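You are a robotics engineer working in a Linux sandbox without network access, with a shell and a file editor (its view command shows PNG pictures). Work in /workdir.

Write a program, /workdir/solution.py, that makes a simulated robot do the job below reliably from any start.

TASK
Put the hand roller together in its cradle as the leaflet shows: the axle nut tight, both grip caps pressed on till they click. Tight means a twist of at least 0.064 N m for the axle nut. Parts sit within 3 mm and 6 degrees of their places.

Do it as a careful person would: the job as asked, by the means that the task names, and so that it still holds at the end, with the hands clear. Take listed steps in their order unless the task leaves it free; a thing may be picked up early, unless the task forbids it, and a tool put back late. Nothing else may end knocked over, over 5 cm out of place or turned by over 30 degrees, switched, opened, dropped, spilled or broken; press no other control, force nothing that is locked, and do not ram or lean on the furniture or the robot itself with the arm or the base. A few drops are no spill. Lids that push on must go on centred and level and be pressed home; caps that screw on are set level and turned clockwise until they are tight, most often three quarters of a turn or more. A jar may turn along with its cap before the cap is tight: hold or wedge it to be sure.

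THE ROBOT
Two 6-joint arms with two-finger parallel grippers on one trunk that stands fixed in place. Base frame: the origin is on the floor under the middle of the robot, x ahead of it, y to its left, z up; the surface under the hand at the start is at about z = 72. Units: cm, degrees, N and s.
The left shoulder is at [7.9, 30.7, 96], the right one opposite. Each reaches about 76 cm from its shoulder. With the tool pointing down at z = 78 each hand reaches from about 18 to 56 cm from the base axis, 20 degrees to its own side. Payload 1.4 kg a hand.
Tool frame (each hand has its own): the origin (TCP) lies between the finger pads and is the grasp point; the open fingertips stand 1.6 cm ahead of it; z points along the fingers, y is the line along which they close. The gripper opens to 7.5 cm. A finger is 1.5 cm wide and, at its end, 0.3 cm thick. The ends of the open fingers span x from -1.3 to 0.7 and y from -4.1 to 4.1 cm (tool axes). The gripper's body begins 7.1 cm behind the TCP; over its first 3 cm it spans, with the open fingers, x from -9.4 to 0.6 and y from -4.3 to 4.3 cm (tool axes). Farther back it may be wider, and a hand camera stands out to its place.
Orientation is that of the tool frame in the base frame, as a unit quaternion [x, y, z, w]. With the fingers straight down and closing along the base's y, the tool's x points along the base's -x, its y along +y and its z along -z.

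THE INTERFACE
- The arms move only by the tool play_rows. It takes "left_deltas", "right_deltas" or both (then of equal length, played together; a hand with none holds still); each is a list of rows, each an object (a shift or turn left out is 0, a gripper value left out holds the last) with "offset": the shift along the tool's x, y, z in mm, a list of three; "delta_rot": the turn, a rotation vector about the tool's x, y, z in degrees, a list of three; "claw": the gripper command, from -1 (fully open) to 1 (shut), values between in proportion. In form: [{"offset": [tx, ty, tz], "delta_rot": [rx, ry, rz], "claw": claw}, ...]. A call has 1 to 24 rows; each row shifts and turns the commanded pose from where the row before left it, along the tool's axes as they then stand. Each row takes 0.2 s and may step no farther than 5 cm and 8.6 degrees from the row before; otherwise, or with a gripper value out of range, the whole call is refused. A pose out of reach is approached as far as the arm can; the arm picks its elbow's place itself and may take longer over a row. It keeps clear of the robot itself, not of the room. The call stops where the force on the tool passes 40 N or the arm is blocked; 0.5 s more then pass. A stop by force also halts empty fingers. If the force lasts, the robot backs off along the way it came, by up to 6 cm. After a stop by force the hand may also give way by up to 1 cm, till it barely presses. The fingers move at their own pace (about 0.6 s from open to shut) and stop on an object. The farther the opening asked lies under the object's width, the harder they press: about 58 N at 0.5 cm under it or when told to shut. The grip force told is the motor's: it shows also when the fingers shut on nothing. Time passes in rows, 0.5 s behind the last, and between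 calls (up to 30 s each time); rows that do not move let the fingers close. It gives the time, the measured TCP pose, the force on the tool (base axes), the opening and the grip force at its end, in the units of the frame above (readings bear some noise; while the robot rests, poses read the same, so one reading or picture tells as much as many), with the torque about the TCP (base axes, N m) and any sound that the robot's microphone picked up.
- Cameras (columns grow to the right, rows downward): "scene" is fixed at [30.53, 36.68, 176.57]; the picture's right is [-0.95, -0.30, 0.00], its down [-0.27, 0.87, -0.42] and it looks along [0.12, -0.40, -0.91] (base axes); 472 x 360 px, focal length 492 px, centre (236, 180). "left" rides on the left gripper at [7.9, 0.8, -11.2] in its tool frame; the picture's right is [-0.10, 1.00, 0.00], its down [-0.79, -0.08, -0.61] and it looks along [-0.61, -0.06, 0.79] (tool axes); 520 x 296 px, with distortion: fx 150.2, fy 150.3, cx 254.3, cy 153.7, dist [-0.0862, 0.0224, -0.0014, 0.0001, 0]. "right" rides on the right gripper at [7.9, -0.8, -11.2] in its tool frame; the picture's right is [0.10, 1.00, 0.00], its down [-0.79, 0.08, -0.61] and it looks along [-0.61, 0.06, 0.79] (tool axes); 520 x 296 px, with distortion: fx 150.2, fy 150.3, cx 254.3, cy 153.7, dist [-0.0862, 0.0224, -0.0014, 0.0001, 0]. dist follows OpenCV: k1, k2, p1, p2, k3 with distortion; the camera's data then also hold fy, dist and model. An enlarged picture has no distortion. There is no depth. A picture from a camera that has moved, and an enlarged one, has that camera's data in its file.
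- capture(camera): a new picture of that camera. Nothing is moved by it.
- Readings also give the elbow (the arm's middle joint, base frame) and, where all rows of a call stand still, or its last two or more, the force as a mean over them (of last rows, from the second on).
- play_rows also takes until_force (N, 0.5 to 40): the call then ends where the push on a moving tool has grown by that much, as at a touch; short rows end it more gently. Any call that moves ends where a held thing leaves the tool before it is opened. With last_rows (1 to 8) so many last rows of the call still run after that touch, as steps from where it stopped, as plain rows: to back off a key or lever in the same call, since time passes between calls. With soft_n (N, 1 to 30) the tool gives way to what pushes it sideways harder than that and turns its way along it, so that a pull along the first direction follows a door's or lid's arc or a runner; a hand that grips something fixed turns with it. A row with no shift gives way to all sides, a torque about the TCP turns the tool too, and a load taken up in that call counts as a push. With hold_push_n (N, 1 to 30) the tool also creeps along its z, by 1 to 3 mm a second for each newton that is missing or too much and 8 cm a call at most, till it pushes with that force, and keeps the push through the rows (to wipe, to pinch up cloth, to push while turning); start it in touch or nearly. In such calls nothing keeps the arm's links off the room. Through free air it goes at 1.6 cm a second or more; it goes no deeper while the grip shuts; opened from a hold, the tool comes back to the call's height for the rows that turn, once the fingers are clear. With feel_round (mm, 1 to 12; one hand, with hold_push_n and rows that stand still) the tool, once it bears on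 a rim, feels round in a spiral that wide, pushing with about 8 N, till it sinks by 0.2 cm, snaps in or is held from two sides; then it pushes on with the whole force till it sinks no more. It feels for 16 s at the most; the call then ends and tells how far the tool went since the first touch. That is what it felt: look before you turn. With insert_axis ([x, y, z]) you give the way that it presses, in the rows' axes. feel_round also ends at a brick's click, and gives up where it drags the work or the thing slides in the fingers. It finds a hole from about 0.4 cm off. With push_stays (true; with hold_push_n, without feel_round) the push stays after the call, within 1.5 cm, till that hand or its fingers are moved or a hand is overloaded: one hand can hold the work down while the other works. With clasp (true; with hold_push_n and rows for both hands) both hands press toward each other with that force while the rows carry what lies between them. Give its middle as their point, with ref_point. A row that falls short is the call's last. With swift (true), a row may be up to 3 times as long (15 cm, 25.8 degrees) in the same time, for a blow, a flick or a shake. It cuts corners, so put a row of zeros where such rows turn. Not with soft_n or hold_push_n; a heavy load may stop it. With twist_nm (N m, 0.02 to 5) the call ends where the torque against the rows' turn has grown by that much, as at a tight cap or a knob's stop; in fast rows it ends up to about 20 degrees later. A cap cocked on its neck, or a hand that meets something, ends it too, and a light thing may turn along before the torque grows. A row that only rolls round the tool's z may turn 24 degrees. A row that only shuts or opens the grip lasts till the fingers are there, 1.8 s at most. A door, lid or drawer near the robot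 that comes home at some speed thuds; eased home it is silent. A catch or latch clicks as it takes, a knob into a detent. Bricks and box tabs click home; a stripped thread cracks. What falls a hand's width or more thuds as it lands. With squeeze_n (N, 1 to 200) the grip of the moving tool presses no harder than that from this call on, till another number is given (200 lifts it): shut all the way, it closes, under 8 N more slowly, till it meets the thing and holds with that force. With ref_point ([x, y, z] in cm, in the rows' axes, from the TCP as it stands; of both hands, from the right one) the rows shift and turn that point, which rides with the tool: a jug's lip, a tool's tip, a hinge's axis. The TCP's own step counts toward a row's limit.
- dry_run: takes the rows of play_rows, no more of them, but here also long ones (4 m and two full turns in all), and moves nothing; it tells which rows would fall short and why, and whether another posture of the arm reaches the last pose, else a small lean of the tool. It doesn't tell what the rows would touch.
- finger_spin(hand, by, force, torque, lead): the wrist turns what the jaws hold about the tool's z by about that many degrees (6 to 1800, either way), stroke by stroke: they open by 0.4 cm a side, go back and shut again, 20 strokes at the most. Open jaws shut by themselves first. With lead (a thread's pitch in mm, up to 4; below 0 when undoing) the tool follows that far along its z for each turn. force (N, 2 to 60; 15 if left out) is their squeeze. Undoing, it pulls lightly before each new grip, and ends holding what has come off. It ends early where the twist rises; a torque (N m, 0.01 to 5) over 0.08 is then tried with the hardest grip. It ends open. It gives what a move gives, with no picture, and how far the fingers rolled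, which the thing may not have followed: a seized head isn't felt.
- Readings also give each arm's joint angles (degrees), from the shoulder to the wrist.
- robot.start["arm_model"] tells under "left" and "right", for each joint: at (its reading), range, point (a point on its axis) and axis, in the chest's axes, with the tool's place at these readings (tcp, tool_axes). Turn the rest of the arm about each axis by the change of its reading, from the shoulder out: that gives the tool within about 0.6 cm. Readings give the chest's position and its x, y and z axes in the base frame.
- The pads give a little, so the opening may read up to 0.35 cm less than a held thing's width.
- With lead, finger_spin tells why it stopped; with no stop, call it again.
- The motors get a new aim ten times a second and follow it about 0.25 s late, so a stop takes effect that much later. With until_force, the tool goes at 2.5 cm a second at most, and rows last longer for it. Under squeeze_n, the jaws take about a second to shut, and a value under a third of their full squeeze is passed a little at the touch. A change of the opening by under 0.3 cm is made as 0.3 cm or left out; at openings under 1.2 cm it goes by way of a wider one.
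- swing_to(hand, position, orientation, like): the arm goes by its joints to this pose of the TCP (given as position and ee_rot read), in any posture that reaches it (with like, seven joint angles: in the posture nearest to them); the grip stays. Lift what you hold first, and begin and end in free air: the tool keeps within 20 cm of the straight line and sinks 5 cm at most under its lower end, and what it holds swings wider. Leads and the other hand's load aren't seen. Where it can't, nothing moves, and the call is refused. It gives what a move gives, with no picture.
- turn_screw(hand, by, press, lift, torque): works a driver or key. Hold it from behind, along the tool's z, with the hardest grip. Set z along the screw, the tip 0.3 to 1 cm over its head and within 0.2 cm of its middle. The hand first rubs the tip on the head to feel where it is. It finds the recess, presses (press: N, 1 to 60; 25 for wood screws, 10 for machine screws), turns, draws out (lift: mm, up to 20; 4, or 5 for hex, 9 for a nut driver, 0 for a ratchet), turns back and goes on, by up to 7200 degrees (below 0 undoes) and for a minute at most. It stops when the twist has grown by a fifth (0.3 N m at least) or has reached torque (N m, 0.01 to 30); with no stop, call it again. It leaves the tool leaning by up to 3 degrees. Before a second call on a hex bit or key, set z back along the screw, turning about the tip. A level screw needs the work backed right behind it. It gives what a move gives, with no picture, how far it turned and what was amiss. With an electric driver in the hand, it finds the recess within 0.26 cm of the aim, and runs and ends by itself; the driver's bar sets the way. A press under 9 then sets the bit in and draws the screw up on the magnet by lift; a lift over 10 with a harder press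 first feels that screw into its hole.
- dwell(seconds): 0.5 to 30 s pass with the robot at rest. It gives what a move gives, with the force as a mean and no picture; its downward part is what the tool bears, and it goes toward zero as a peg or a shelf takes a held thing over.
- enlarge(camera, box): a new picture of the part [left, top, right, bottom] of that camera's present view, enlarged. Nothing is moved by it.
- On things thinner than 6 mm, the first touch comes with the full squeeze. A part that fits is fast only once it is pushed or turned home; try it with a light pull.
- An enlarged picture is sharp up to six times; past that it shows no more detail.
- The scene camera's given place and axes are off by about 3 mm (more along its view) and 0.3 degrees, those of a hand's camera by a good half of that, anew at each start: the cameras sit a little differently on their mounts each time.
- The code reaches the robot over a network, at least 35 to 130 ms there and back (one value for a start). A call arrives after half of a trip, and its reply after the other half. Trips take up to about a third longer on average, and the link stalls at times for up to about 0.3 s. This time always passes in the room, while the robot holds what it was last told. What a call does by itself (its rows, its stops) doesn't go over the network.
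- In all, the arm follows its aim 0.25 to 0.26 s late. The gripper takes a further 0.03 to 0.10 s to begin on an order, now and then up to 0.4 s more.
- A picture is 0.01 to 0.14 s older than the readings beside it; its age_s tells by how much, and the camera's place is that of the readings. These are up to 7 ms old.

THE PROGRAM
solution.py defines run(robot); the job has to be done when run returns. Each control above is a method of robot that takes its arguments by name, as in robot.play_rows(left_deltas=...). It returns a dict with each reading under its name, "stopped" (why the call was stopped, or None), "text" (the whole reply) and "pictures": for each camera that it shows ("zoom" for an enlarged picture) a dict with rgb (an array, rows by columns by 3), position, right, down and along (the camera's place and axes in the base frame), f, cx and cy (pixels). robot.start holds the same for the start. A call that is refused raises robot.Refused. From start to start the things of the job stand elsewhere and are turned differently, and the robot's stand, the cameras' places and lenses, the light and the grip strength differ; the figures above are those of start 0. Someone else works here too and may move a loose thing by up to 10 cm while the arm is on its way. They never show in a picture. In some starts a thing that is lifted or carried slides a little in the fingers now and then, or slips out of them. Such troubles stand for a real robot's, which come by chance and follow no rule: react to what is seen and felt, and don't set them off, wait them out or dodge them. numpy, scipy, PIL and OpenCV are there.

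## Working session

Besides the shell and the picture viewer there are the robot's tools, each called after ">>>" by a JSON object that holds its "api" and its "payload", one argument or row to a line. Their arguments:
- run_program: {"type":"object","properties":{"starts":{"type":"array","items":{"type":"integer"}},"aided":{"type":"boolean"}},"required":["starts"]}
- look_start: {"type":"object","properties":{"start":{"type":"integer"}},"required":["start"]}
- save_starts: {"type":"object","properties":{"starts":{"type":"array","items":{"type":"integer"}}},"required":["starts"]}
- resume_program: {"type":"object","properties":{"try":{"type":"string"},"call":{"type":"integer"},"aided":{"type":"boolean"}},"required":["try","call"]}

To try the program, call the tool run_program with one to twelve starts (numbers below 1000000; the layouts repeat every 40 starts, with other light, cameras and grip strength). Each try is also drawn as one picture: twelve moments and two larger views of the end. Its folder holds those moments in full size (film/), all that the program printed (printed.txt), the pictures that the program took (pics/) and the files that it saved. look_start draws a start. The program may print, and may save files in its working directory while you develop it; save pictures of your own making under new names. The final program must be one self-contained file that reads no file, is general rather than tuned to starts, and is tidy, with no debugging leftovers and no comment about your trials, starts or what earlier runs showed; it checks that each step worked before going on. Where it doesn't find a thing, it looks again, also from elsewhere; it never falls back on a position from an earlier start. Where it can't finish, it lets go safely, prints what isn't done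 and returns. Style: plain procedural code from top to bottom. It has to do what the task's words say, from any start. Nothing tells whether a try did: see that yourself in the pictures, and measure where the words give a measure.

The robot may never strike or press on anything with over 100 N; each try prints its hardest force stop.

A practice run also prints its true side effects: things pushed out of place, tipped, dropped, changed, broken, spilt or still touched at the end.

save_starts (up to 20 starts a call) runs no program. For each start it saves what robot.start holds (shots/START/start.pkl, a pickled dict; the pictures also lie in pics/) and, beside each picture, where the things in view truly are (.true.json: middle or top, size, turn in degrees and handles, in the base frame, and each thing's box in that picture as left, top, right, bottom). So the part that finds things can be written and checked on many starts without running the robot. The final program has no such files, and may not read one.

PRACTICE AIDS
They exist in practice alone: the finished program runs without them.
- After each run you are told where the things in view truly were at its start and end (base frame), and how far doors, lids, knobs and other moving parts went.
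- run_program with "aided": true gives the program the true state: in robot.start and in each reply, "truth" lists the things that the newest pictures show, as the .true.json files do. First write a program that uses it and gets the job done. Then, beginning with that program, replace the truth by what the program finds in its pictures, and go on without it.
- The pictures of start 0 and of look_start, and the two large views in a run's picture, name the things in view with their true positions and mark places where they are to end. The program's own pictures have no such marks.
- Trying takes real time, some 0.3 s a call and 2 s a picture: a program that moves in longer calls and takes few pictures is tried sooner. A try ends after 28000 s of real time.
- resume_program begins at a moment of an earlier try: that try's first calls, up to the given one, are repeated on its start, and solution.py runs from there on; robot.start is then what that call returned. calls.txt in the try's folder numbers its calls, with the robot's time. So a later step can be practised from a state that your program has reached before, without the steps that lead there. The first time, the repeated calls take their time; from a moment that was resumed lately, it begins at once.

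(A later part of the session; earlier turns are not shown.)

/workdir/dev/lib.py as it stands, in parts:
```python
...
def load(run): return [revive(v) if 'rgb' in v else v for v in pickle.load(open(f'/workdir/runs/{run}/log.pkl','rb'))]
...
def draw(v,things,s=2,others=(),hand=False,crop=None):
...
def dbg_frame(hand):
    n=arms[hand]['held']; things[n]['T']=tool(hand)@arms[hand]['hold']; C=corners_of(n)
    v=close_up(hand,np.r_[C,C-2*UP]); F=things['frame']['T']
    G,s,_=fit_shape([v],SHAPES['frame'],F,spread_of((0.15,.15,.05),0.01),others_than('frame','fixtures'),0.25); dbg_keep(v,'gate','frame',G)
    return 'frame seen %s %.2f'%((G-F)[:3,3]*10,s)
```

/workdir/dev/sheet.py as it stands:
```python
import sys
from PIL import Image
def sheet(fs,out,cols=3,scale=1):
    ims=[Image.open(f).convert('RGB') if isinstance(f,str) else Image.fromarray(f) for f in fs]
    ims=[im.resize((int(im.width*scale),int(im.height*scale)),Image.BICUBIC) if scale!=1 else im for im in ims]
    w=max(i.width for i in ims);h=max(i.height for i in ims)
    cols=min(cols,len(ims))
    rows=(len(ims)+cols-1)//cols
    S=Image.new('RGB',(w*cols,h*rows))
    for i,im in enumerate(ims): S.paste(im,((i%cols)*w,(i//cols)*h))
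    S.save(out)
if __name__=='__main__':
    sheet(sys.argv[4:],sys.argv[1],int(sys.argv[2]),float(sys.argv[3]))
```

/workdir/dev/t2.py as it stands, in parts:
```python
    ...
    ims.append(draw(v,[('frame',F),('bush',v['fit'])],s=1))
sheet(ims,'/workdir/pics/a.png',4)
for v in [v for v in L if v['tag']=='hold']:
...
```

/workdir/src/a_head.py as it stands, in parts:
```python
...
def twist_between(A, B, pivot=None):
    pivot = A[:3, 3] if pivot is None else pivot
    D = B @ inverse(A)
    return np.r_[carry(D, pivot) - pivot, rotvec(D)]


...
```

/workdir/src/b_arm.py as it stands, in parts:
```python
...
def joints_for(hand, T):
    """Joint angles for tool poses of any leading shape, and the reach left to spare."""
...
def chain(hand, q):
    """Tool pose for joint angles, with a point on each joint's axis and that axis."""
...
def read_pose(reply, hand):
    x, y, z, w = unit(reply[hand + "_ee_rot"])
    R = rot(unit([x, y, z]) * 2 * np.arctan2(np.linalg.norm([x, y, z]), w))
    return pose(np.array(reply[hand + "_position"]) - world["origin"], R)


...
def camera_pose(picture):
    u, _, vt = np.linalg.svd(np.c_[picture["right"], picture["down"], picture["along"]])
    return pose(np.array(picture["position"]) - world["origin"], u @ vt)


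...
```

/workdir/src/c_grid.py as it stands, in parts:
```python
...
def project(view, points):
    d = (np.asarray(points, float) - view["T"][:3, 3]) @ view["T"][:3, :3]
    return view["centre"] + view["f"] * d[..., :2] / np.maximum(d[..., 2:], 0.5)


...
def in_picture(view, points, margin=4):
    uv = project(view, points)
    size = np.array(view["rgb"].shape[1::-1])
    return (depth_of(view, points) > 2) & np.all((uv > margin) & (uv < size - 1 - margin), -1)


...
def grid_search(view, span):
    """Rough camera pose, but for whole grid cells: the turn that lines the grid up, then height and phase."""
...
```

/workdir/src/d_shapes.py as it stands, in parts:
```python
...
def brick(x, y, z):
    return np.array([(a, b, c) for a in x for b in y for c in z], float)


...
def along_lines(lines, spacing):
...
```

>>> {"api": "run_program", "payload": {
  "starts": [4,6,8,11,13,14,17,10,2,9],
  "aided": true
}}

```text
start 4: the program ran to its end; ended at 61 s after 38 calls; force stops 0; side effects: none; picture: runs/018_start4/film.png
truly, at the start (base frame, cm): nylon bush middle [50.9, 24.4, 73.3], turned 94.0 degrees; roller core middle [49.3, 45.1, 76.1], turned -128.0 degrees; rubber sleeve middle [45.5, 28.8, 76.1], turned -174.0 degrees; nylon bush middle [51.0, 37.0, 73.3], turned 90.0 degrees; wooden grip middle [49.2, -17.4, 73.7], turned -32.0 degrees; side arm middle [39.4, 15.7, 74.9], turned 39.0 degrees; axle nut middle [49.4, 18.5, 73.1], turned -99.0 degrees; grip cap middle [48.8, 3.1, 73.2], turned 9.0 degrees; grip cap middle [34.1, -9.5, 73.2], turned 38.0 degrees; project board middle [47.5, 13.0, 74.3], turned -90.0 degrees; roller frame middle [53.0, 11.3, 77.7], turned -90.0 degrees
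truly, at the end (base frame, cm): nylon bush middle [50.9, 24.4, 73.3], turned 94.0 degrees; roller core middle [49.3, 45.1, 76.1], turned -128.0 degrees; rubber sleeve middle [45.5, 28.8, 76.1], turned -174.0 degrees; nylon bush middle [51.0, 37.0, 73.3], turned 90.0 degrees; wooden grip middle [49.2, -17.4, 73.7], turned -32.0 degrees; side arm middle [39.4, 15.7, 74.9], turned 39.0 degrees; axle nut middle [49.4, 18.5, 73.1], turned -99.0 degrees; grip cap middle [48.8, 3.1, 73.2], turned 9.0 degrees; grip cap middle [34.1, -9.5, 73.2], turned 38.0 degrees; roller frame middle [53.0, 11.3, 77.7], turned -90.0 degrees; project board middle [47.5, 13.0, 74.3], turned -90.0 degrees
   10 boot left [47.57 12.8  72.6 ] [-0.1   0.07  0.  ]
   10 boot right [47.57 12.8  72.6 ] [ 0.1  -0.07  0.  ]
[[18.5   0.26 -1.46  1.97 -0.78 -0.02  0.04]
 [21.4   0.42 -1.54 -1.1  -0.6  -0.22 -0.1 ]
 [24.3   0.48  0.43  0.17  0.16 -0.04 -0.  ]
 [27.5  -0.15 -0.02  0.95  0.04 -0.01 -0.1 ]
 [30.4  -0.21 -0.31 -0.14  0.45 -0.11 -0.08]
 [33.5   1.03  0.6  -0.76  0.27 -0.25 -0.01]
 [36.4   0.93  0.61 -2.14  0.68 -0.43 -0.03]
 [39.1  -0.69  0.78 -0.71  0.19 -0.09  0.04]
 [51.9  -2.75 -0.26 -1.17 -0.12 -0.09  0.1 ]
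 [54.6   0.41 -0.57 -0.74 -0.16 -0.14  0.  ]
 [57.5   0.24  0.55  0.43  0.15 -0.19 -0.15]
 [60.6  -0.17  1.05  0.76  0.08 -0.09  0.05]]

start 6: the program ran to its end; ended at 63 s after 37 calls; force stops 0; side effects: none; picture: runs/018_start6/film.png
truly, at the start (base frame, cm): nylon bush middle [52.3, 29.6, 73.3], turned -148.0 degrees; roller core middle [43.7, 16.3, 76.1], turned 12.0 degrees; rubber sleeve middle [45.9, 25.6, 76.1], turned -5.0 degrees; nylon bush middle [61.0, 22.0, 73.3], turned 90.0 degrees; wooden grip middle [40.3, -16.5, 73.6], turned 99.0 degrees; side arm middle [48.2, -0.9, 75.1], turned 135.0 degrees; axle nut middle [51.6, -14.2, 73.1], turned -26.0 degrees
truly, at the end (base frame, cm): nylon bush middle [52.3, 29.6, 73.3], turned -148.0 degrees; roller core middle [43.7, 16.3, 76.1], turned 12.0 degrees; rubber sleeve middle [45.9, 25.6, 76.1], turned -5.0 degrees; nylon bush middle [61.0, 22.0, 73.3], turned 90.0 degrees; wooden grip middle [40.3, -16.5, 73.6], turned 99.0 degrees; side arm middle [48.2, -0.9, 75.1], turned 135.0 degrees; axle nut middle [51.6, -14.2, 73.1], turned -26.0 degrees; grip cap middle [48.5, -20.4, 73.2], turned -72.0 degrees; grip cap middle [59.6, 2.5, 73.2], turned -42.0 degrees; roller frame middle [63.0, -3.7, 77.7], turned -90.0 degrees; project board middle [57.5, -2.0, 74.3], turned -90.0 degrees
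   13 boot left [57.23 -1.95 72.6 ] [ 0.05 -0.12  0.  ]
   13 boot right [57.23 -1.95 72.6 ] [-0.05  0.12  0.  ]
[[21.    0.73 -1.05  2.85 -0.35 -0.05 -0.12]
 [23.8   0.38  0.27 -0.62 -0.32 -0.14  0.17]
 [26.8  -0.09  0.32 -0.4   0.42  0.17 -0.16]
 [29.7  -0.34  0.59 -0.18  0.19 -0.    0.04]
 [32.7   1.17  1.07 -1.31  0.4  -0.14 -0.1 ]
 [36.5  -0.2   1.19 -1.13  0.49 -0.15  0.11]
 [48.1  -1.9  -0.99 -2.37 -0.1  -0.33  0.11]
 [50.9  -1.05 -0.74 -0.45 -0.13 -0.25  0.11]
 [53.8  -0.81 -0.19  0.08  0.07 -0.18 -0.03]
 [56.8   0.03  0.24  0.16  0.14 -0.26 -0.13]
 [59.8   0.3   0.9   0.5   0.3  -0.11 -0.05]
 [62.7  -0.27 -0.05  0.76  0.25 -0.24 -0.03]]

start 8: the program ran to its end; ended at 59 s after 37 calls; force stops 0; side effects: none; picture: runs/018_start8/film.png
truly, at the start (base frame, cm): nylon bush middle [59.6, -21.6, 73.3], turned -117.0 degrees; roller core middle [55.2, 27.2, 76.1], turned -179.0 degrees; rubber sleeve middle [55.9, 11.3, 76.1], turned 177.0 degrees; wooden grip middle [45.1, -21.9, 73.7], turned -30.0 degrees; side arm middle [50.1, -6.8, 75.1], turned 13.0 degrees; axle nut middle [40.4, 8.2, 72.9], turned -49.0 degrees; grip cap middle [49.2, -38.9, 73.2], turned 65.0 degrees; grip cap middle [54.1, -17.5, 73.2], turned -165.0 degrees; project board middle [57.5, -7.0, 74.3], turned -90.0 degrees; roller frame middle [63.0, -8.7, 77.7], turned -90.0 degrees
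truly, at the end (base frame, cm): nylon bush middle [59.6, -21.6, 73.3], turned -117.0 degrees; roller core middle [55.2, 27.2, 76.1], turned -179.0 degrees; rubber sleeve middle [55.9, 11.3, 76.1], turned 177.0 degrees; nylon bush middle [61.0, 17.0, 73.3], turned 90.0 degrees; wooden grip middle [45.1, -21.9, 73.7], turned -30.0 degrees; side arm middle [50.1, -6.8, 75.1], turned 13.0 degrees; axle nut middle [40.4, 8.2, 72.9], turned -49.0 degrees; grip cap middle [49.2, -38.9, 73.2], turned 65.0 degrees; grip cap middle [54.1, -17.5, 73.2], turned -165.0 degrees; roller frame middle [63.0, -8.7, 77.7], turned -90.0 degrees; project board middle [57.5, -7.0, 74.3], turned -90.0 degrees; hand roller leaflet middle [89.9, -14.9, 85.3], turned -78.0 degrees
   11 boot left [57.3  -5.88 72.6 ] [ 0.02 -1.65  0.  ]
   11 boot right [57.3  -5.88 72.6 ] [-0.02  1.65  0.  ]
[[18.5   0.25 -3.62  2.19 -0.48  0.19  0.03]
 [21.3   0.08 -0.13 -0.46 -0.15 -0.01  0.05]
 [24.2  -0.04  1.84 -0.47  0.4   0.11 -0.11]
 [27.    1.1   0.76 -0.2   0.13  0.15 -0.11]
 [29.9   0.77  2.28 -0.01  0.46 -0.26 -0.15]
 [32.7  -0.72  2.98 -1.68  0.61 -0.07  0.04]
 [44.6  -2.95  0.37  1.32 -0.04 -0.36  0.02]
 [47.3  -0.14  1.77 -0.43  0.26  0.05  0.09]
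 [50.3   0.99 -0.34  0.21  0.29 -0.19 -0.23]
 [53.1   1.03  0.44 -0.35  0.07 -0.26  0.  ]
 [56.1   0.19  2.58 -0.68  0.43  0.01 -0.  ]
 [58.8  -0.04  1.12  0.11  0.19 -0.03 -0.03]]

start 11: the program ran to its end; ended at 62 s after 37 calls; force stops 0; side effects: none; picture: runs/018_start11/film.png
truly, at the start (base frame, cm): nylon bush middle [49.3, 15.9, 73.3], turned 90.0 degrees; roller core middle [38.6, 14.5, 76.1], turned -115.0 degrees; rubber sleeve middle [44.6, 38.9, 76.1], turned 18.0 degrees; nylon bush middle [56.0, 32.0, 73.3], turned 90.0 degrees; wooden grip middle [41.4, -20.2, 73.7], turned -8.0 degrees; side arm middle [32.4, 2.8, 72.9], turned 89.0 degrees; axle nut middle [54.4, -21.3, 73.1], turned 12.0 degrees; project board middle [52.5, 8.0, 74.3], turned -90.0 degrees; roller frame middle [58.0, 6.3, 77.7], turned -90.0 degrees
truly, at the end (base frame, cm): nylon bush middle [49.3, 15.9, 73.3], turned 90.0 degrees; roller core middle [38.6, 14.5, 76.1], turned -115.0 degrees; rubber sleeve middle [44.6, 38.9, 76.1], turned 18.0 degrees; nylon bush middle [56.0, 32.0, 73.3], turned 90.0 degrees; wooden grip middle [41.4, -20.2, 73.7], turned -8.0 degrees; side arm middle [32.4, 2.8, 72.9], turned 89.0 degrees; axle nut middle [54.4, -21.3, 73.1], turned 12.0 degrees; grip cap middle [56.7, -26.2, 73.2], turned -131.0 degrees; grip cap middle [51.9, -12.6, 73.2], turned 92.0 degrees; roller frame middle [58.0, 6.3, 77.7], turned -90.0 degrees; project board middle [52.5, 8.0, 74.3], turned -90.0 degrees; hand roller leaflet middle [82.0, 8.0, 85.3], turned -90.0 degrees
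   11 boot left [52.28  7.83 72.6 ] [-0.15 -0.4   0.  ]
   11 boot right [52.28  7.83 72.6 ] [0.15 0.4  0.  ]
[[19.6  -1.06 -0.3   2.03 -0.16 -0.21  0.06]
 [22.6   0.31 -1.39 -1.15 -0.36 -0.25 -0.05]
 [25.6   0.16  0.33 -0.15  0.12  0.02 -0.13]
 [28.5  -0.45  0.71  0.09  0.05 -0.03  0.1 ]
 [31.5   0.32  0.42 -0.9   0.32 -0.03 -0.16]
 [34.3   0.03  0.69 -0.98  0.26 -0.33  0.06]
 [37.5  -1.04  1.23 -1.72  0.43 -0.08 -0.04]
 [40.3   0.99  0.96 -0.58  0.34 -0.07 -0.03]
 [53.2   0.25 -0.53  0.9  -0.06  0.16  0.19]
 [56.    0.81 -0.72 -1.19 -0.23 -0.18 -0.11]
 [59.    0.12  0.65  0.14  0.25 -0.01 -0.  ]
 [62.   -0.85  0.08  0.84  0.25 -0.    0.11]]

start 13: the program ran to its end; ended at 64 s after 37 calls; force stops 0; side effects: none; picture: runs/018_start13/film.png
truly, at the start (base frame, cm): nylon bush middle [30.4, -13.7, 73.2], turned -66.0 degrees; roller core middle [47.6, 4.6, 76.1], turned 98.0 degrees; rubber sleeve middle [49.1, 25.7, 76.1], turned -158.0 degrees; nylon bush middle [51.0, 17.0, 73.3], turned 90.0 degrees; wooden grip middle [47.4, -19.4, 73.7], turned -114.0 degrees; side arm middle [39.1, -15.1, 75.1], turned 80.0 degrees; axle nut middle [47.4, -9.4, 73.1], turned -152.0 degrees; grip cap middle [51.3, 3.3, 73.2], turned 12.0 degrees; grip cap middle [44.7, -29.7, 73.2], turned -16.0 degrees; project board middle [47.5, -7.0, 74.3], turned -90.0 degrees; roller frame middle [53.0, -8.7, 77.7], turned -90.0 degrees
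truly, at the end (base frame, cm): nylon bush middle [30.4, -13.7, 73.2], turned -66.0 degrees; roller core middle [47.6, 4.6, 76.1], turned 98.0 degrees; rubber sleeve middle [49.1, 25.7, 76.1], turned -158.0 degrees; nylon bush middle [51.0, 17.0, 73.3], turned 90.0 degrees; wooden grip middle [47.4, -19.4, 73.7], turned -114.0 degrees; side arm middle [39.1, -15.1, 75.1], turned 80.0 degrees; axle nut middle [47.4, -9.4, 73.1], turned -152.0 degrees; grip cap middle [51.3, 3.3, 73.2], turned 12.0 degrees; grip cap middle [44.7, -29.7, 73.2], turned -16.0 degrees; roller frame middle [53.0, -8.7, 77.7], turned -90.0 degrees; project board middle [47.5, -7.0, 74.3], turned -90.0 degrees
   11 boot left [46.95 -7.45 72.6 ] [-0.32 -0.08  0.  ]
   11 boot right [46.95 -7.45 72.6 ] [0.32 0.08 0.  ]
   40 UNFIXED
   43 UNFIXED
   50 UNFIXED
   53 UNFIXED
   63 UNFIXED
[[18.4   0.07 -0.7   3.3  -0.1   0.26  0.02]
 [21.7   1.84 -0.25 -1.84 -0.23  0.1   0.12]
 [24.9   1.76  1.58 -0.88  0.36  0.04 -0.12]
 [28.   -1.93 -1.44 -0.32  0.08  0.42 -0.04]
 [46.2  -0.38 -0.3  -3.45 -0.01 -0.11 -0.21]
 [56.6  -0.9  -1.24  0.63  0.31 -0.32 -0.03]
 [59.7  -0.91 -0.15  0.18  0.5  -0.25  0.08]]

start 14: the program ran to its end; ended at 59 s after 36 calls; force stops 0; side effects: none; picture: runs/018_start14/film.png
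truly, at the start (base frame, cm): nylon bush middle [45.6, 9.8, 73.3], turned 149.0 degrees; roller core middle [27.6, -4.6, 76.1], turned -9.0 degrees; rubber sleeve middle [34.4, 11.3, 76.1], turned -171.0 degrees; nylon bush middle [46.0, 22.0, 73.3], turned 90.0 degrees; wooden grip middle [28.7, -16.4, 73.7], turned -7.0 degrees; side arm middle [33.5, -2.7, 75.1], turned -90.0 degrees; axle nut middle [43.3, -11.8, 73.1], turned -144.0 degrees; grip cap middle [23.9, -26.9, 72.6], turned -116.0 degrees; grip cap middle [43.8, -5.5, 73.2], turned -64.0 degrees; roller frame middle [48.0, -3.7, 77.7], turned -90.0 degrees; project board middle [42.5, -2.0, 74.3], turned -90.0 degrees
truly, at the end (base frame, cm): nylon bush middle [45.6, 9.8, 73.3], turned 149.0 degrees; roller core middle [27.6, -4.6, 76.1], turned -9.0 degrees; rubber sleeve middle [34.4, 11.3, 76.1], turned -171.0 degrees; nylon bush middle [46.0, 22.0, 73.3], turned 90.0 degrees; wooden grip middle [28.7, -16.4, 73.7], turned -7.0 degrees; side arm middle [33.5, -2.7, 75.1], turned -90.0 degrees; axle nut middle [43.3, -11.8, 73.1], turned -144.0 degrees; grip cap middle [23.9, -26.9, 72.6], turned -116.0 degrees; grip cap middle [43.8, -5.5, 73.2], turned -64.0 degrees; roller frame middle [48.0, -3.7, 77.7], turned -90.0 degrees; project board middle [42.5, -2.0, 74.3], turned -90.0 degrees; hand roller leaflet middle [74.7, -6.5, 85.3], turned -92.0 degrees
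   10 boot left [42.75 -2.33 72.6 ] [-0.03  0.25  0.  ]
   10 boot right [42.75 -2.33 72.6 ] [ 0.03 -0.25  0.  ]
   46 UNFIXED
   49 UNFIXED
[[16.8   0.27 -0.39  0.97 -0.22  0.09 -0.01]
 [20.1   1.24 -0.89 -0.75 -0.42 -0.15  0.14]
 [22.9   1.22  0.82 -0.77  0.34 -0.18 -0.  ]
 [26.1  -0.19  0.1   0.31 -0.03  0.02 -0.03]
 [29.   -0.42  0.7  -1.08  0.46 -0.   -0.12]
 [32.    0.67  0.82 -1.96  0.42 -0.25  0.06]
 [42.1  -0.91 -0.19 -3.28 -0.48 -0.2  -0.16]
 [52.6   0.88 -0.11  1.04  0.24 -0.38 -0.04]
 [55.4   0.64  0.88  0.9   0.66 -0.33  0.01]
 [58.6  -3.12 -0.43  2.23  0.3  -0.43  0.01]]

start 17: the program ran to its end; ended at 63 s after 38 calls; force stops 0; side effects: none; picture: runs/018_start17/film.png
truly, at the start (base frame, cm): nylon bush middle [30.5, 26.5, 73.2], turned 130.0 degrees; roller core middle [34.4, 19.7, 76.1], turned 47.0 degrees; rubber sleeve middle [46.3, 2.6, 76.1], turned 35.0 degrees; nylon bush middle [51.0, 37.0, 73.3], turned 90.0 degrees; wooden grip middle [43.9, -11.4, 73.7], turned 89.0 degrees; side arm middle [42.1, 42.0, 74.3], turned -97.0 degrees; axle nut middle [32.5, -14.1, 73.1], turned -90.0 degrees; grip cap middle [36.8, -21.6, 73.2], turned 106.0 degrees; grip cap middle [30.2, 9.3, 72.7], turned -84.0 degrees; project board middle [47.5, 13.0, 74.3], turned -90.0 degrees; roller frame middle [53.0, 11.3, 77.7], turned -90.0 degrees
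truly, at the end (base frame, cm): nylon bush middle [30.5, 26.5, 73.2], turned 130.0 degrees; roller core middle [34.4, 19.7, 76.1], turned 47.0 degrees; rubber sleeve middle [46.3, 2.6, 76.1], turned 35.0 degrees; nylon bush middle [51.0, 37.0, 73.3], turned 90.0 degrees; wooden grip middle [43.9, -11.4, 73.7], turned 89.0 degrees; side arm middle [42.1, 42.0, 74.3], turned -97.0 degrees; axle nut middle [32.5, -14.1, 73.1], turned -90.0 degrees; grip cap middle [36.8, -21.6, 73.2], turned 106.0 degrees; grip cap middle [30.2, 9.3, 72.7], turned -84.0 degrees; roller frame middle [53.0, 11.3, 77.7], turned -90.0 degrees; project board middle [47.5, 13.0, 74.3], turned -90.0 degrees
   11 boot left [47.23 12.77 72.6 ] [ 0.  -0.2  0. ]
   11 boot right [47.23 12.77 72.6 ] [0.  0.2 0. ]
[[19.4  -0.95 -0.74  0.33 -0.63 -0.1   0.05]
 [22.6   0.56 -1.52 -1.   -0.51 -0.23  0.01]
 [25.6   0.5   0.44 -0.14  0.29 -0.12 -0.08]
 [28.6  -0.45 -0.47  0.7  -0.   -0.04 -0.03]
 [31.6  -0.1   0.33  0.39  0.28 -0.15 -0.06]
 [34.8   0.53  0.93 -0.26  0.37 -0.19 -0.07]
 [37.8   0.88  0.9  -0.88  0.51 -0.29 -0.06]
 [40.6  -0.58  1.23 -0.48  0.27 -0.14 -0.01]
 [53.5  -0.85 -0.29 -0.82 -0.01 -0.27  0.08]
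 [56.4   1.24  0.3  -1.13  0.01 -0.33  0.05]
 [59.4  -0.34  0.34  0.55  0.18  0.05 -0.06]
 [62.6  -0.6   0.87  0.32  0.17  0.05  0.07]]

start 10: the program ran to its end; ended at 59 s after 36 calls; force stops 0; side effects: none; picture: runs/018_start10/film.png
truly, at the start (base frame, cm): nylon bush middle [26.9, -12.7, 73.3], turned 176.0 degrees; roller core middle [26.1, 16.7, 76.1], turned -127.0 degrees; rubber sleeve middle [35.5, -7.3, 76.1], turned -88.0 degrees; nylon bush middle [46.0, 22.0, 73.3], turned 90.0 degrees; wooden grip middle [42.0, -7.1, 73.7], turned 73.0 degrees; side arm middle [36.8, 8.8, 74.3], turned 100.0 degrees; axle nut middle [35.3, -35.1, 73.1], turned -65.0 degrees; grip cap middle [29.7, -8.8, 73.2], turned 140.0 degrees; grip cap middle [30.0, -26.2, 73.2], turned 178.0 degrees; project board middle [42.5, -2.0, 74.3], turned -90.0 degrees; roller frame middle [48.0, -3.7, 77.7], turned -90.0 degrees
truly, at the end (base frame, cm): nylon bush middle [26.9, -12.7, 73.3], turned 176.0 degrees; roller core middle [26.1, 16.7, 76.1], turned -127.0 degrees; rubber sleeve middle [35.5, -7.3, 76.1], turned -88.0 degrees; nylon bush middle [46.0, 22.0, 73.3], turned 90.0 degrees; wooden grip middle [42.0, -7.1, 73.7], turned 73.0 degrees; side arm middle [36.8, 8.8, 74.3], turned 100.0 degrees; axle nut middle [35.3, -35.1, 73.1], turned -65.0 degrees; grip cap middle [29.7, -8.8, 73.2], turned 140.0 degrees; grip cap middle [30.0, -26.2, 73.2], turned 178.0 degrees; roller frame middle [48.0, -3.7, 77.7], turned -90.0 degrees; project board middle [42.5, -2.0, 74.3], turned -90.0 degrees
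   11 boot left [42.45 -1.95 72.6 ] [-0.17  0.23  0.  ]
   11 boot right [42.45 -1.95 72.6 ] [ 0.17 -0.23  0.  ]
[[18.1   2.24 -2.15  1.   -0.35 -0.13  0.14]
 [21.4   1.33 -0.22 -0.26 -0.2  -0.16 -0.01]
 [24.3   0.59  0.93 -0.55  0.36 -0.23 -0.08]
 [27.6  -0.83 -0.06 -0.54  0.07 -0.07  0.07]
 [30.5  -1.06  0.68 -1.11  0.44  0.07 -0.12]
 [33.4   0.72  1.53 -1.53  0.44 -0.19  0.01]
 [43.5   0.32  0.84 -1.78 -0.3  -0.39  0.14]
 [46.8   0.89 -0.21  1.63  0.13 -0.04 -0.04]
 [49.7  -0.21 -0.1   1.03  0.33  0.15 -0.02]
 [53.    0.7  -0.32  0.36  0.01 -0.2  -0.05]
 [55.9   0.82  1.67  0.49  0.73 -0.35 -0.07]
 [59.1  -0.3  -0.02  1.03  0.38 -0.13 -0.13]]

start 2: the program ran to its end; ended at 62 s after 36 calls; force stops 0; side effects: none; picture: runs/018_start2/film.png
truly, at the start (base frame, cm): nylon bush middle [23.6, 23.3, 73.3], turned -141.0 degrees; roller core middle [27.6, 1.0, 76.1], turned -138.0 degrees; rubber sleeve middle [26.1, 15.2, 76.1], turned -99.0 degrees; nylon bush middle [41.0, 27.0, 73.3], turned 90.0 degrees; wooden grip middle [35.7, 8.9, 73.7], turned 143.0 degrees; side arm middle [39.4, 37.2, 74.3], turned 35.0 degrees; axle nut middle [21.3, -12.4, 73.1], turned 157.0 degrees; grip cap middle [37.6, -11.6, 73.2], turned 136.0 degrees; grip cap middle [35.9, -19.2, 73.2], turned 135.0 degrees; roller frame middle [43.0, 1.3, 77.7], turned -90.0 degrees; project board middle [37.5, 3.0, 74.3], turned -90.0 degrees; hand roller leaflet middle [70.5, 10.2, 85.3], turned -100.0 degrees
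truly, at the end (base frame, cm): nylon bush middle [23.6, 23.3, 73.3], turned -141.0 degrees; roller core middle [27.6, 1.0, 76.1], turned -138.0 degrees; rubber sleeve middle [26.1, 15.2, 76.1], turned -99.0 degrees; nylon bush middle [41.0, 27.0, 73.3], turned 90.0 degrees; wooden grip middle [35.7, 8.9, 73.7], turned 143.0 degrees; side arm middle [39.4, 37.2, 74.3], turned 35.0 degrees; axle nut middle [21.3, -12.4, 73.1], turned 157.0 degrees; grip cap middle [37.6, -11.6, 73.2], turned 136.0 degrees; grip cap middle [35.9, -19.2, 73.2], turned 135.0 degrees; roller frame middle [43.0, 1.3, 77.7], turned -90.0 degrees; project board middle [37.5, 3.0, 74.3], turned -90.0 degrees
   11 boot left [37.6   3.13 72.6 ] [-0.12 -0.1   0.  ]
   11 boot right [37.6   3.13 72.6 ] [0.12 0.1  0.  ]
[[18.8   2.23 -1.12  1.92 -0.72 -0.63  0.1 ]
 [22.4   0.88 -1.14  0.26 -0.53 -0.34  0.06]
 [25.4   0.2   1.42 -0.84  0.69 -0.04 -0.14]
 [28.8  -0.14  0.41 -0.65  0.23 -0.01 -0.01]
 [31.8  -1.05  0.73 -2.55  0.81  0.07 -0.24]
 [35.    0.59  0.87 -2.85  0.98 -0.13  0.05]
 [45.3   2.22 -2.34 -2.35 -0.71 -0.12  0.04]
 [48.5  -1.   -0.16  0.83  0.   -0.11 -0.03]
 [51.7   0.75  0.4   0.71  0.34 -0.09 -0.11]
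 [55.3   0.48  0.46  0.46 -0.04 -0.13  0.14]
 [58.3   0.64  1.62  0.52  0.74 -0.18 -0.03]
 [61.7   0.08 -1.25  0.91  0.35 -0.35 -0.2 ]]

start 9: the program ran to its end; ended at 46 s after 26 calls; force stops 0; side effects: none; picture: runs/018_start9/film.png
truly, at the start (base frame, cm): nylon bush middle [43.1, 13.8, 73.3], turned 16.0 degrees; roller core middle [43.9, 8.6, 76.1], turned 133.0 degrees; rubber sleeve middle [44.8, -1.1, 76.1], turned -47.0 degrees; nylon bush middle [61.0, 22.0, 73.3], turned 90.0 degrees; wooden grip middle [58.7, -35.7, 73.7], turned -30.0 degrees; side arm middle [53.2, -3.2, 74.5], turned -110.0 degrees; axle nut middle [50.2, -37.0, 73.1], turned 177.0 degrees; grip cap middle [43.0, -29.0, 73.2], turned -45.0 degrees; grip cap middle [46.5, -24.7, 73.2], turned 88.0 degrees
truly, at the end (base frame, cm): nylon bush middle [43.1, 13.8, 73.3], turned 16.0 degrees; roller core middle [43.9, 8.6, 76.1], turned 133.0 degrees; rubber sleeve middle [44.8, -1.1, 76.1], turned -47.0 degrees; nylon bush middle [61.0, 22.0, 73.3], turned 90.0 degrees; wooden grip middle [58.7, -35.7, 73.7], turned -30.0 degrees; side arm middle [53.2, -3.2, 74.5], turned -110.0 degrees; axle nut middle [50.2, -37.0, 73.1], turned 177.0 degrees; grip cap middle [43.0, -29.0, 73.2], turned -45.0 degrees; grip cap middle [46.5, -24.7, 73.2], turned 88.0 degrees; roller frame middle [63.0, -3.7, 77.7], turned -90.0 degrees; project board middle [57.5, -2.0, 74.3], turned -90.0 degrees; hand roller leaflet middle [89.4, 2.9, 85.3], turned -99.0 degrees
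   11 boot left [57.42 -2.25 72.6 ] [0.05 0.18 0.  ]
   11 boot right [57.42 -2.25 72.6 ] [-0.05 -0.18  0.  ]
Traceback (most recent call last):
  File "solution.py", line 9, in run
    try: main(robot)
         ~~~~^^^^^^^
  File "solution.py", line 6, in main
    overview([(x,y) for k,y in enumerate(ys) for x in ((-14,3) if k%2 else (3,-14))])
    ~~~~~~~~^^^^^^^^^^^^^^^^^^^^^^^^^^^^^^^^^^^^^^^^^^^^^^^^^^^^^^^^^^^^^^^^^^^^^^^^^
  File "/workdir/src/g_look.py", line 131, in overview
    travel(hand, min(options)[2])
    ~~~~~~^^^^^^^^^^^^^^^^^^^^^^^
  File "/workdir/src/e_move.py", line 95, in travel
    follow(hand, route(hand, goal))
    ~~~~~~^^^^^^^^^^^^^^^^^^^^^^^^^
  File "/workdir/src/e_move.py", line 101, in follow
    raise Trouble("the %s hand did not get there (%s)" % (hand, reply["stopped"]))
lib.Trouble: the right hand did not get there (stopped in row 24 (right hand): the arm was blocked; the commanded pose is now the measured one)
```

```bash
cd /workdir/dev; tail -4 ../runs/018_start9/calls.txt; cat > t4.py <<'EOF'
from lib import *
ims=[]
def outline(v):
    im=draw(v,[('frame',CRADLED),('fixtures',np.eye(4))],s=1)
    P=along_lines([brick((-16.5,16.5),(-39,39),[0])[[0,1,3,2,0]]],0.5)[0]
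    for u in project(v,P[in_picture(v,P)]): cv2.circle(im,tuple(int(x) for x in u),1,(255,255,0),-1)
    return im
for r,sel in (('018_start13',slice(4,10)),('018_start8',[5,6,7,8,10,11])):
    L=[v for v in load(r) if v['tag']=='survey']
    for v in (L[sel] if isinstance(sel,slice) else [L[i] for i in sel]): 
        im=outline(v); cv2.putText(im,'%s %s %s'%(r,v['hand'],v['fixed']),(3,12),0,0.45,(255,255,0)); ims.append(im)
sheet(ims,'/workdir/pics/a.png',3)
EOF
python3 t4.py
```

```text
23 34.0 s enlarge
24 39.5 s play_rows
25 40.3 s play_rows
26 46.4 s play_rows
```

View /workdir/pics/a.png

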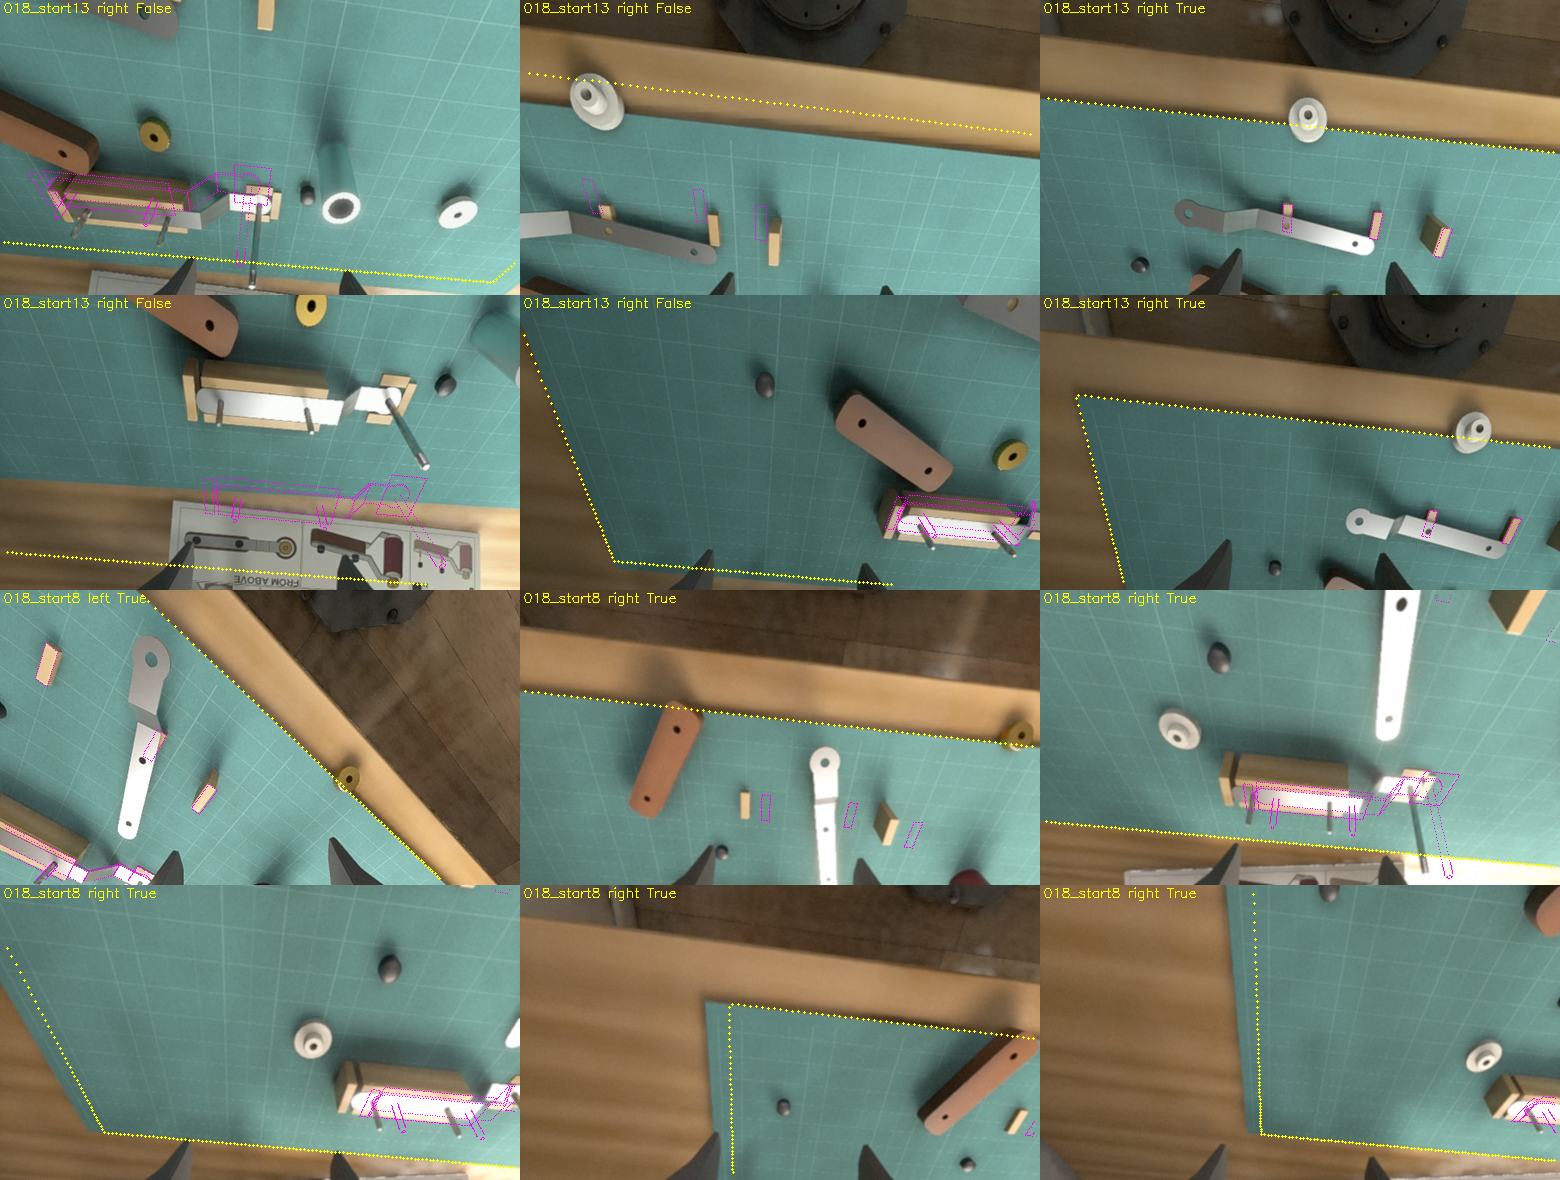

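View /workdir/runs/018_start9/film/11_46s.png

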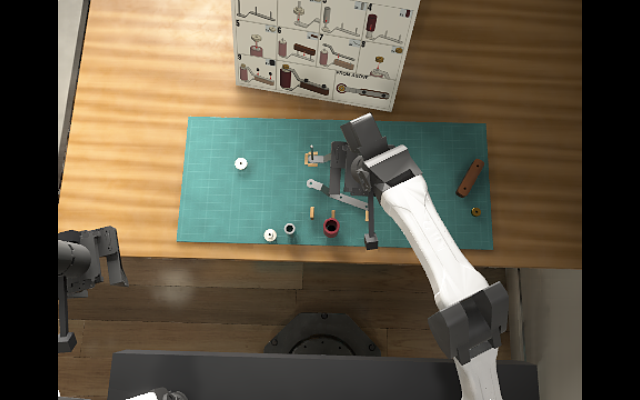

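```bash
cd /workdir/dev; cat > t5.py <<'EOF'
from lib import *
import json
for r in ('018_start13','018_start14','018_start9'):
    L=load(r); world['origin']=L[-1]['origin']
    for v in L[:-1]:
        if v['tag']=='survey' and v['hand']=='right':
            print(r,v['time'],v['fixed'],v['tool'][:3,3],np.degrees(joints_for('right',v['tool'])[0]).round(0),end=' ')
            if not v['fixed']:
                G=grid_search(v,7.2); print(twist_between(v['T'],G,v['tool'][:3,3])*[1,1,1,57,57,57],end='')
            print()
EOF
python3 t5.py; sed -n '19,40p' ../runs/018_start13/calls.txt | tr '\n' ';'; grep -o '"age_s": [0-9.]*' ../runs/018_start13/pics/*zoom.json | cut -d: -f3 | tr '\n' ' '
```

```text
018_start13 40.5 False [ 0.01  7.85 16.28] [ 37.  53.  48.  64. -11.  36.] [ 0.98  0.92 -1.2  -0.4   0.4   0.  ]
018_start13 43.0 False [-8.86  8.78 14.66] [40. 52. 55. 73.  3. 39.] [ 0.73  0.82 -1.52 -0.8   1.19  0.  ]
018_start13 46.2 True [-10.66  -5.74  15.38] [25. 33. 86. 66.  3. 25.] 
018_start13 50.0 False [ 2.9  -6.39 15.18] [19. 52. 53. 69. -2. 19.] [-0.47 -0.48 -1.92  2.04 -7.15 -0.79]
018_start13 53.2 False [  3.39 -20.08  15.85] [ 3. 45. 62. 66. -1.  3.] [-0.92 -0.28 -0.24  0.    0.    0.  ]
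018_start13 56.6 True [-10.62 -20.58  15.47] [ 3. 26. 96. 64.  1.  3.] 
018_start13 59.7 True [ -9.96 -33.68  16.2 ] [-17.  29.  91.  65.  -1. -17.] 
018_start13 63.3 False [  3.43 -34.57  15.16] [-14.  51.  54.  69.   1. -14.] [-0.87  0.77 -2.   -3.18 -7.16  0.  ]
018_start14 42.1 True [-11.09  -6.41  15.85] [34. 29. 91. 65.  3. 34.] 
018_start14 46.0 False [ 6.92 -6.13 14.56] [22. 58. 42. 75.  0. 52.] [ 0.73  0.62 -2.    4.   -7.15 -0.4 ]
018_start14 49.2 False [  5.56 -19.74  17.17] [ 9. 45. 60. 71.  0. 10.] [-0.42 -0.72 -1.84  0.    5.17  0.  ]
018_start14 52.6 True [-10.35 -20.4   15.61] [ 13.  20. 105.  62.   1.  13.] 
018_start14 55.4 True [-10.28 -33.52  15.75] [-11.  19. 106.  61.  -0. -11.] 
018_start14 58.6 True [  4.59 -34.59  16.76] [-9. 45. 62. 72. -0. -8.] 
19 28.2 s enlarge;20 33.7 s play_rows;21 39.2 s play_rows;22 40.5 s play_rows;23 40.7 s enlarge;24 43.0 s play_rows;25 43.1 s enlarge;26 46.2 s play_rows;27 46.5 s enlarge;28 50.0 s play_rows;29 50.2 s enlarge;30 53.2 s play_rows;31 53.4 s enlarge;32 56.6 s play_rows;33 56.8 s enlarge;34 59.7 s play_rows;35 59.8 s enlarge;36 63.3 s play_rows;37 63.5 s enlarge; 0.107  0.115  0.117  0.121  0.107  0.116  0.112  0.107  0.102  0.117  0.119  0.118  0.12  0.126  0.111  0.117 
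```

```bash
cd /workdir; cat > solution.py <<'EOF'
import time
def run(robot):
    def p(r): print(r.get('time'),r['right_position'],r['right_ee_rot'],r['right_joint angles'],r['right_contact_force'])
    p(robot.start)
    for k in range(8):
        p(robot.enlarge(camera='right',box=[150,50,400,200]))
    for k in range(3): p(robot.dwell(seconds=0.5))
    p(robot.dwell(seconds=3))
    for k in range(3):
        p(robot.enlarge(camera='right',box=[150,50,400,200]))
EOF
```

```text
(no output)
```

>>> {"api": "resume_program", "payload": {
  "try": "018_start13",
  "call": 28
}}

```text
start 13: the program crashed; ended at 50 s after 1 calls; force stops 0; side effects: none; picture: runs/019_start13/film.png
truly, at the start (base frame, cm): nylon bush middle [30.4, -13.7, 73.2], turned -66.0 degrees; roller core middle [47.6, 4.6, 76.1], turned 98.0 degrees; rubber sleeve middle [49.1, 25.7, 76.1], turned -158.0 degrees; nylon bush middle [51.0, 17.0, 73.3], turned 90.0 degrees; wooden grip middle [47.4, -19.4, 73.7], turned -114.0 degrees; side arm middle [39.1, -15.1, 75.1], turned 80.0 degrees; axle nut middle [47.4, -9.4, 73.1], turned -152.0 degrees; grip cap middle [51.3, 3.3, 73.2], turned 12.0 degrees; grip cap middle [44.7, -29.7, 73.2], turned -16.0 degrees; project board middle [47.5, -7.0, 74.3], turned -90.0 degrees; roller frame middle [53.0, -8.7, 77.7], turned -90.0 degrees
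truly, at the end (base frame, cm): nylon bush middle [30.4, -13.7, 73.2], turned -66.0 degrees; roller core middle [47.6, 4.6, 76.1], turned 98.0 degrees; rubber sleeve middle [49.1, 25.7, 76.1], turned -158.0 degrees; nylon bush middle [51.0, 17.0, 73.3], turned 90.0 degrees; wooden grip middle [47.4, -19.4, 73.7], turned -114.0 degrees; side arm middle [39.1, -15.1, 75.1], turned 80.0 degrees; axle nut middle [47.4, -9.4, 73.1], turned -152.0 degrees; grip cap middle [51.3, 3.3, 73.2], turned 12.0 degrees; grip cap middle [44.7, -29.7, 73.2], turned -16.0 degrees; roller frame middle [53.0, -8.7, 77.7], turned -90.0 degrees; project board middle [47.5, -7.0, 74.3], turned -90.0 degrees; hand roller leaflet middle [76.8, -1.4, 85.3], turned -94.0 degrees
50.0 [50.19, -14.49, 87.9] [0.026, 1.0, 0.002, 0.002] [17.4, 65.9, 0.0, 25.9, 87.8, 89.8, 20.4] [12.2, 3.8, 0.5]
Traceback (most recent call last):
  File "solution.py", line 6, in run
    p(robot.enlarge(camera='right',box=[150,50,400,200]))
    ~^^^^^^^^^^^^^^^^^^^^^^^^^^^^^^^^^^^^^^^^^^^^^^^^^^^^
  File "solution.py", line 3, in p
    def p(r): print(r.get('time'),r['right_position'],r['right_ee_rot'],r['right_joint angles'],r['right_contact_force'])
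                                  ~^^^^^^^^^^^^^^^^^^
KeyError: 'right_position'
```

```bash
cd /workdir; cat > solution.py <<'EOF'
import sys; sys.path.insert(0,'/workdir/dev')
from lib import *
def run(robot):
    world['origin']=np.zeros(3)
    def p(r):
        q=np.radians(np.array(r['right_joint angles'])[[0,1,3,4,5,6]]-[0,0,0,0,90,0])
        print(r.get('time'),r['right_position'],r['right_joint angles'],r['right_contact_force'],r['right_elbow'],r['chest position'],chain('right',q)[0][:3,3],np.degrees(joints_for('right',read_pose(r,'right'))[0]))
    p(robot.start)
    robot.enlarge(camera='right',box=[150,50,400,200])
    for k in range(5): p(robot.dwell(seconds=0.5))
    robot.enlarge(camera='right',box=[150,50,400,200])
    p(robot.dwell(seconds=3))
    robot.enlarge(camera='right',box=[150,50,400,200])
EOF
```

```text
(no output)
```

>>> {"api": "resume_program", "payload": {
  "try": "018_start13",
  "call": 28
}}

```text
start 13: the program ran to its end; ended at 60 s after 9 calls; force stops 0; side effects: none; picture: runs/020_start13/film.png
truly, at the start (base frame, cm): nylon bush middle [30.4, -13.7, 73.2], turned -66.0 degrees; roller core middle [47.6, 4.6, 76.1], turned 98.0 degrees; rubber sleeve middle [49.1, 25.7, 76.1], turned -158.0 degrees; nylon bush middle [51.0, 17.0, 73.3], turned 90.0 degrees; wooden grip middle [47.4, -19.4, 73.7], turned -114.0 degrees; side arm middle [39.1, -15.1, 75.1], turned 80.0 degrees; axle nut middle [47.4, -9.4, 73.1], turned -152.0 degrees; grip cap middle [51.3, 3.3, 73.2], turned 12.0 degrees; grip cap middle [44.7, -29.7, 73.2], turned -16.0 degrees; project board middle [47.5, -7.0, 74.3], turned -90.0 degrees; roller frame middle [53.0, -8.7, 77.7], turned -90.0 degrees
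truly, at the end (base frame, cm): nylon bush middle [30.4, -13.7, 73.2], turned -66.0 degrees; roller core middle [47.6, 4.6, 76.1], turned 98.0 degrees; rubber sleeve middle [49.1, 25.7, 76.1], turned -158.0 degrees; nylon bush middle [51.0, 17.0, 73.3], turned 90.0 degrees; wooden grip middle [47.4, -19.4, 73.7], turned -114.0 degrees; side arm middle [39.1, -15.1, 75.1], turned 80.0 degrees; axle nut middle [47.4, -9.4, 73.1], turned -152.0 degrees; grip cap middle [51.3, 3.3, 73.2], turned 12.0 degrees; grip cap middle [44.7, -29.7, 73.2], turned -16.0 degrees; roller frame middle [53.0, -8.7, 77.7], turned -90.0 degrees; project board middle [47.5, -7.0, 74.3], turned -90.0 degrees; hand roller leaflet middle [76.8, -1.4, 85.3], turned -94.0 degrees
50.0 [50.19, -14.49, 87.9] [17.4, 65.9, 0.0, 25.9, 87.8, 89.8, 20.4] [12.2, 3.8, 0.5] [30.89, -22.22, 106.81] [-0.01, 0.0, 96.0] [ 50.24 -14.59  87.95] [17.41 66.1  25.64 87.97  0.14 20.39]
51.3 [50.46, -14.38, 88.05] [17.4, 66.2, 0.0, 25.0, 87.8, 89.8, 20.4] [8.3, 3.1, 1.5] [30.98, -22.21, 106.71] [-0.01, 0.0, 96.0] [ 50.48 -14.52  88.04] [17.42 65.79 25.78 87.27  0.21 20.4 ]
52.5 [50.33, -14.39, 87.92] [17.4, 66.2, 0.0, 25.4, 87.8, 89.8, 20.4] [8.0, 2.7, 1.9] [30.98, -22.21, 106.71] [-0.01, 0.0, 96.0] [ 50.35 -14.55  87.89] [17.46 66.82 24.14 88.5   0.18 20.44]
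53.6 [50.32, -14.4, 87.92] [17.4, 66.2, 0.0, 25.4, 87.8, 89.8, 20.4] [7.5, 2.1, 1.5] [30.98, -22.21, 106.71] [-0.01, 0.0, 96.0] [ 50.35 -14.55  87.89] [17.46 66.67 24.43 88.35  0.18 20.43]
54.8 [50.32, -14.4, 87.92] [17.4, 66.2, 0.0, 25.4, 87.8, 89.8, 20.4] [7.5, 2.3, 0.5] [30.92, -22.2, 106.7] [-0.01, 0.0, 96.0] [ 50.35 -14.55  87.89] [17.46 66.67 24.43 88.35  0.18 20.43]
55.9 [50.31, -14.4, 87.91] [17.4, 66.2, 0.0, 25.5, 87.8, 89.8, 20.4] [7.2, 2.6, 1.4] [30.92, -22.2, 106.7] [-0.01, 0.0, 96.0] [ 50.32 -14.56  87.85] [17.46 66.54 24.71 88.2   0.18 20.44]
59.7 [50.3, -14.41, 87.9] [17.4, 66.1, 0.0, 25.5, 87.8, 89.8, 20.4] [6.8, 1.6, 1.5] [30.92, -22.2, 106.7] [-0.01, 0.0, 96.0] [ 50.33 -14.56  87.93] [17.45 66.38 25.06 88.02  0.18 20.43]
```

```bash
cd /workdir/dev; ls ../runs/020_start13/pics | tr '\n' ' '; python3 sheet.py /workdir/pics/a.png 3 0.8 $(ls ../runs/020_start13/pics/*zoom.png | tail -3); cat > t5.py <<'EOF'
from lib import *
import json,glob
L=load('018_start13'); world['origin']=L[-1]['origin']
fs=sorted(glob.glob('../runs/018_start13/pics/*zoom.json'))[-12:]
for f,v in zip(fs,[v for v in L if v['tag']=='survey']):
    j=json.load(open(f)); C=camera_pose(j); print(v['hand'],v['fixed'],twist_between(C,v['T'])*[1,1,1,57,57,57],j['cx'],j['cy'],v['centre'])
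EOF
python3 t5.py
```

```text
038_zoom.json 038_zoom.png 045_zoom.json 045_zoom.png 048_zoom.json 048_zoom.png left True [ 0.32 -0.6   0.14 -0.28  3.64  1.92] 250.2 302.4 [249.7 301.9]
left True [ 0.56 -0.54  0.21  0.18  3.22  2.3 ] 259.6 294.2 [259.1 293.7]
left True [ 0.78 -0.28  0.06  1.72  2.99  2.23] 253.2 306.2 [252.7 305.7]
left True [ 0.14 -0.38  0.01  1.15  3.68  1.94] 243.8 302.4 [243.3 301.9]
right False [-1.43  0.4  -0.27  1.8  -6.58  2.68] 269.0 304.3 [268.5 303.8]
right False [-1.91 -0.06 -0.81  2.74 -6.81  3.22] 287.5 319.6 [287.  319.1]
right True [-2.22 -0.29 -1.67  1.17 -7.32  3.38] 275.5 296.2 [275.  295.7]
right False [-1.66  0.01 -1.19 -0.25 -6.25  3.08] 267.0 294.1 [266.5 293.6]
right False [-1.53 -0.23 -1.21 -1.92 -6.46  3.07] 267.0 302.4 [266.5 301.9]
right True [-2.11 -0.76 -1.59 -0.98 -7.37  3.3 ] 264.8 292.2 [264.3 291.7]
right True [-1.97 -0.91 -1.35 -3.   -6.49  3.44] 273.1 310.1 [272.6 309.6]
right False [-1.47 -0.97 -0.87 -3.5  -6.42  2.95] 260.7 296.2 [260.2 295.7]
```

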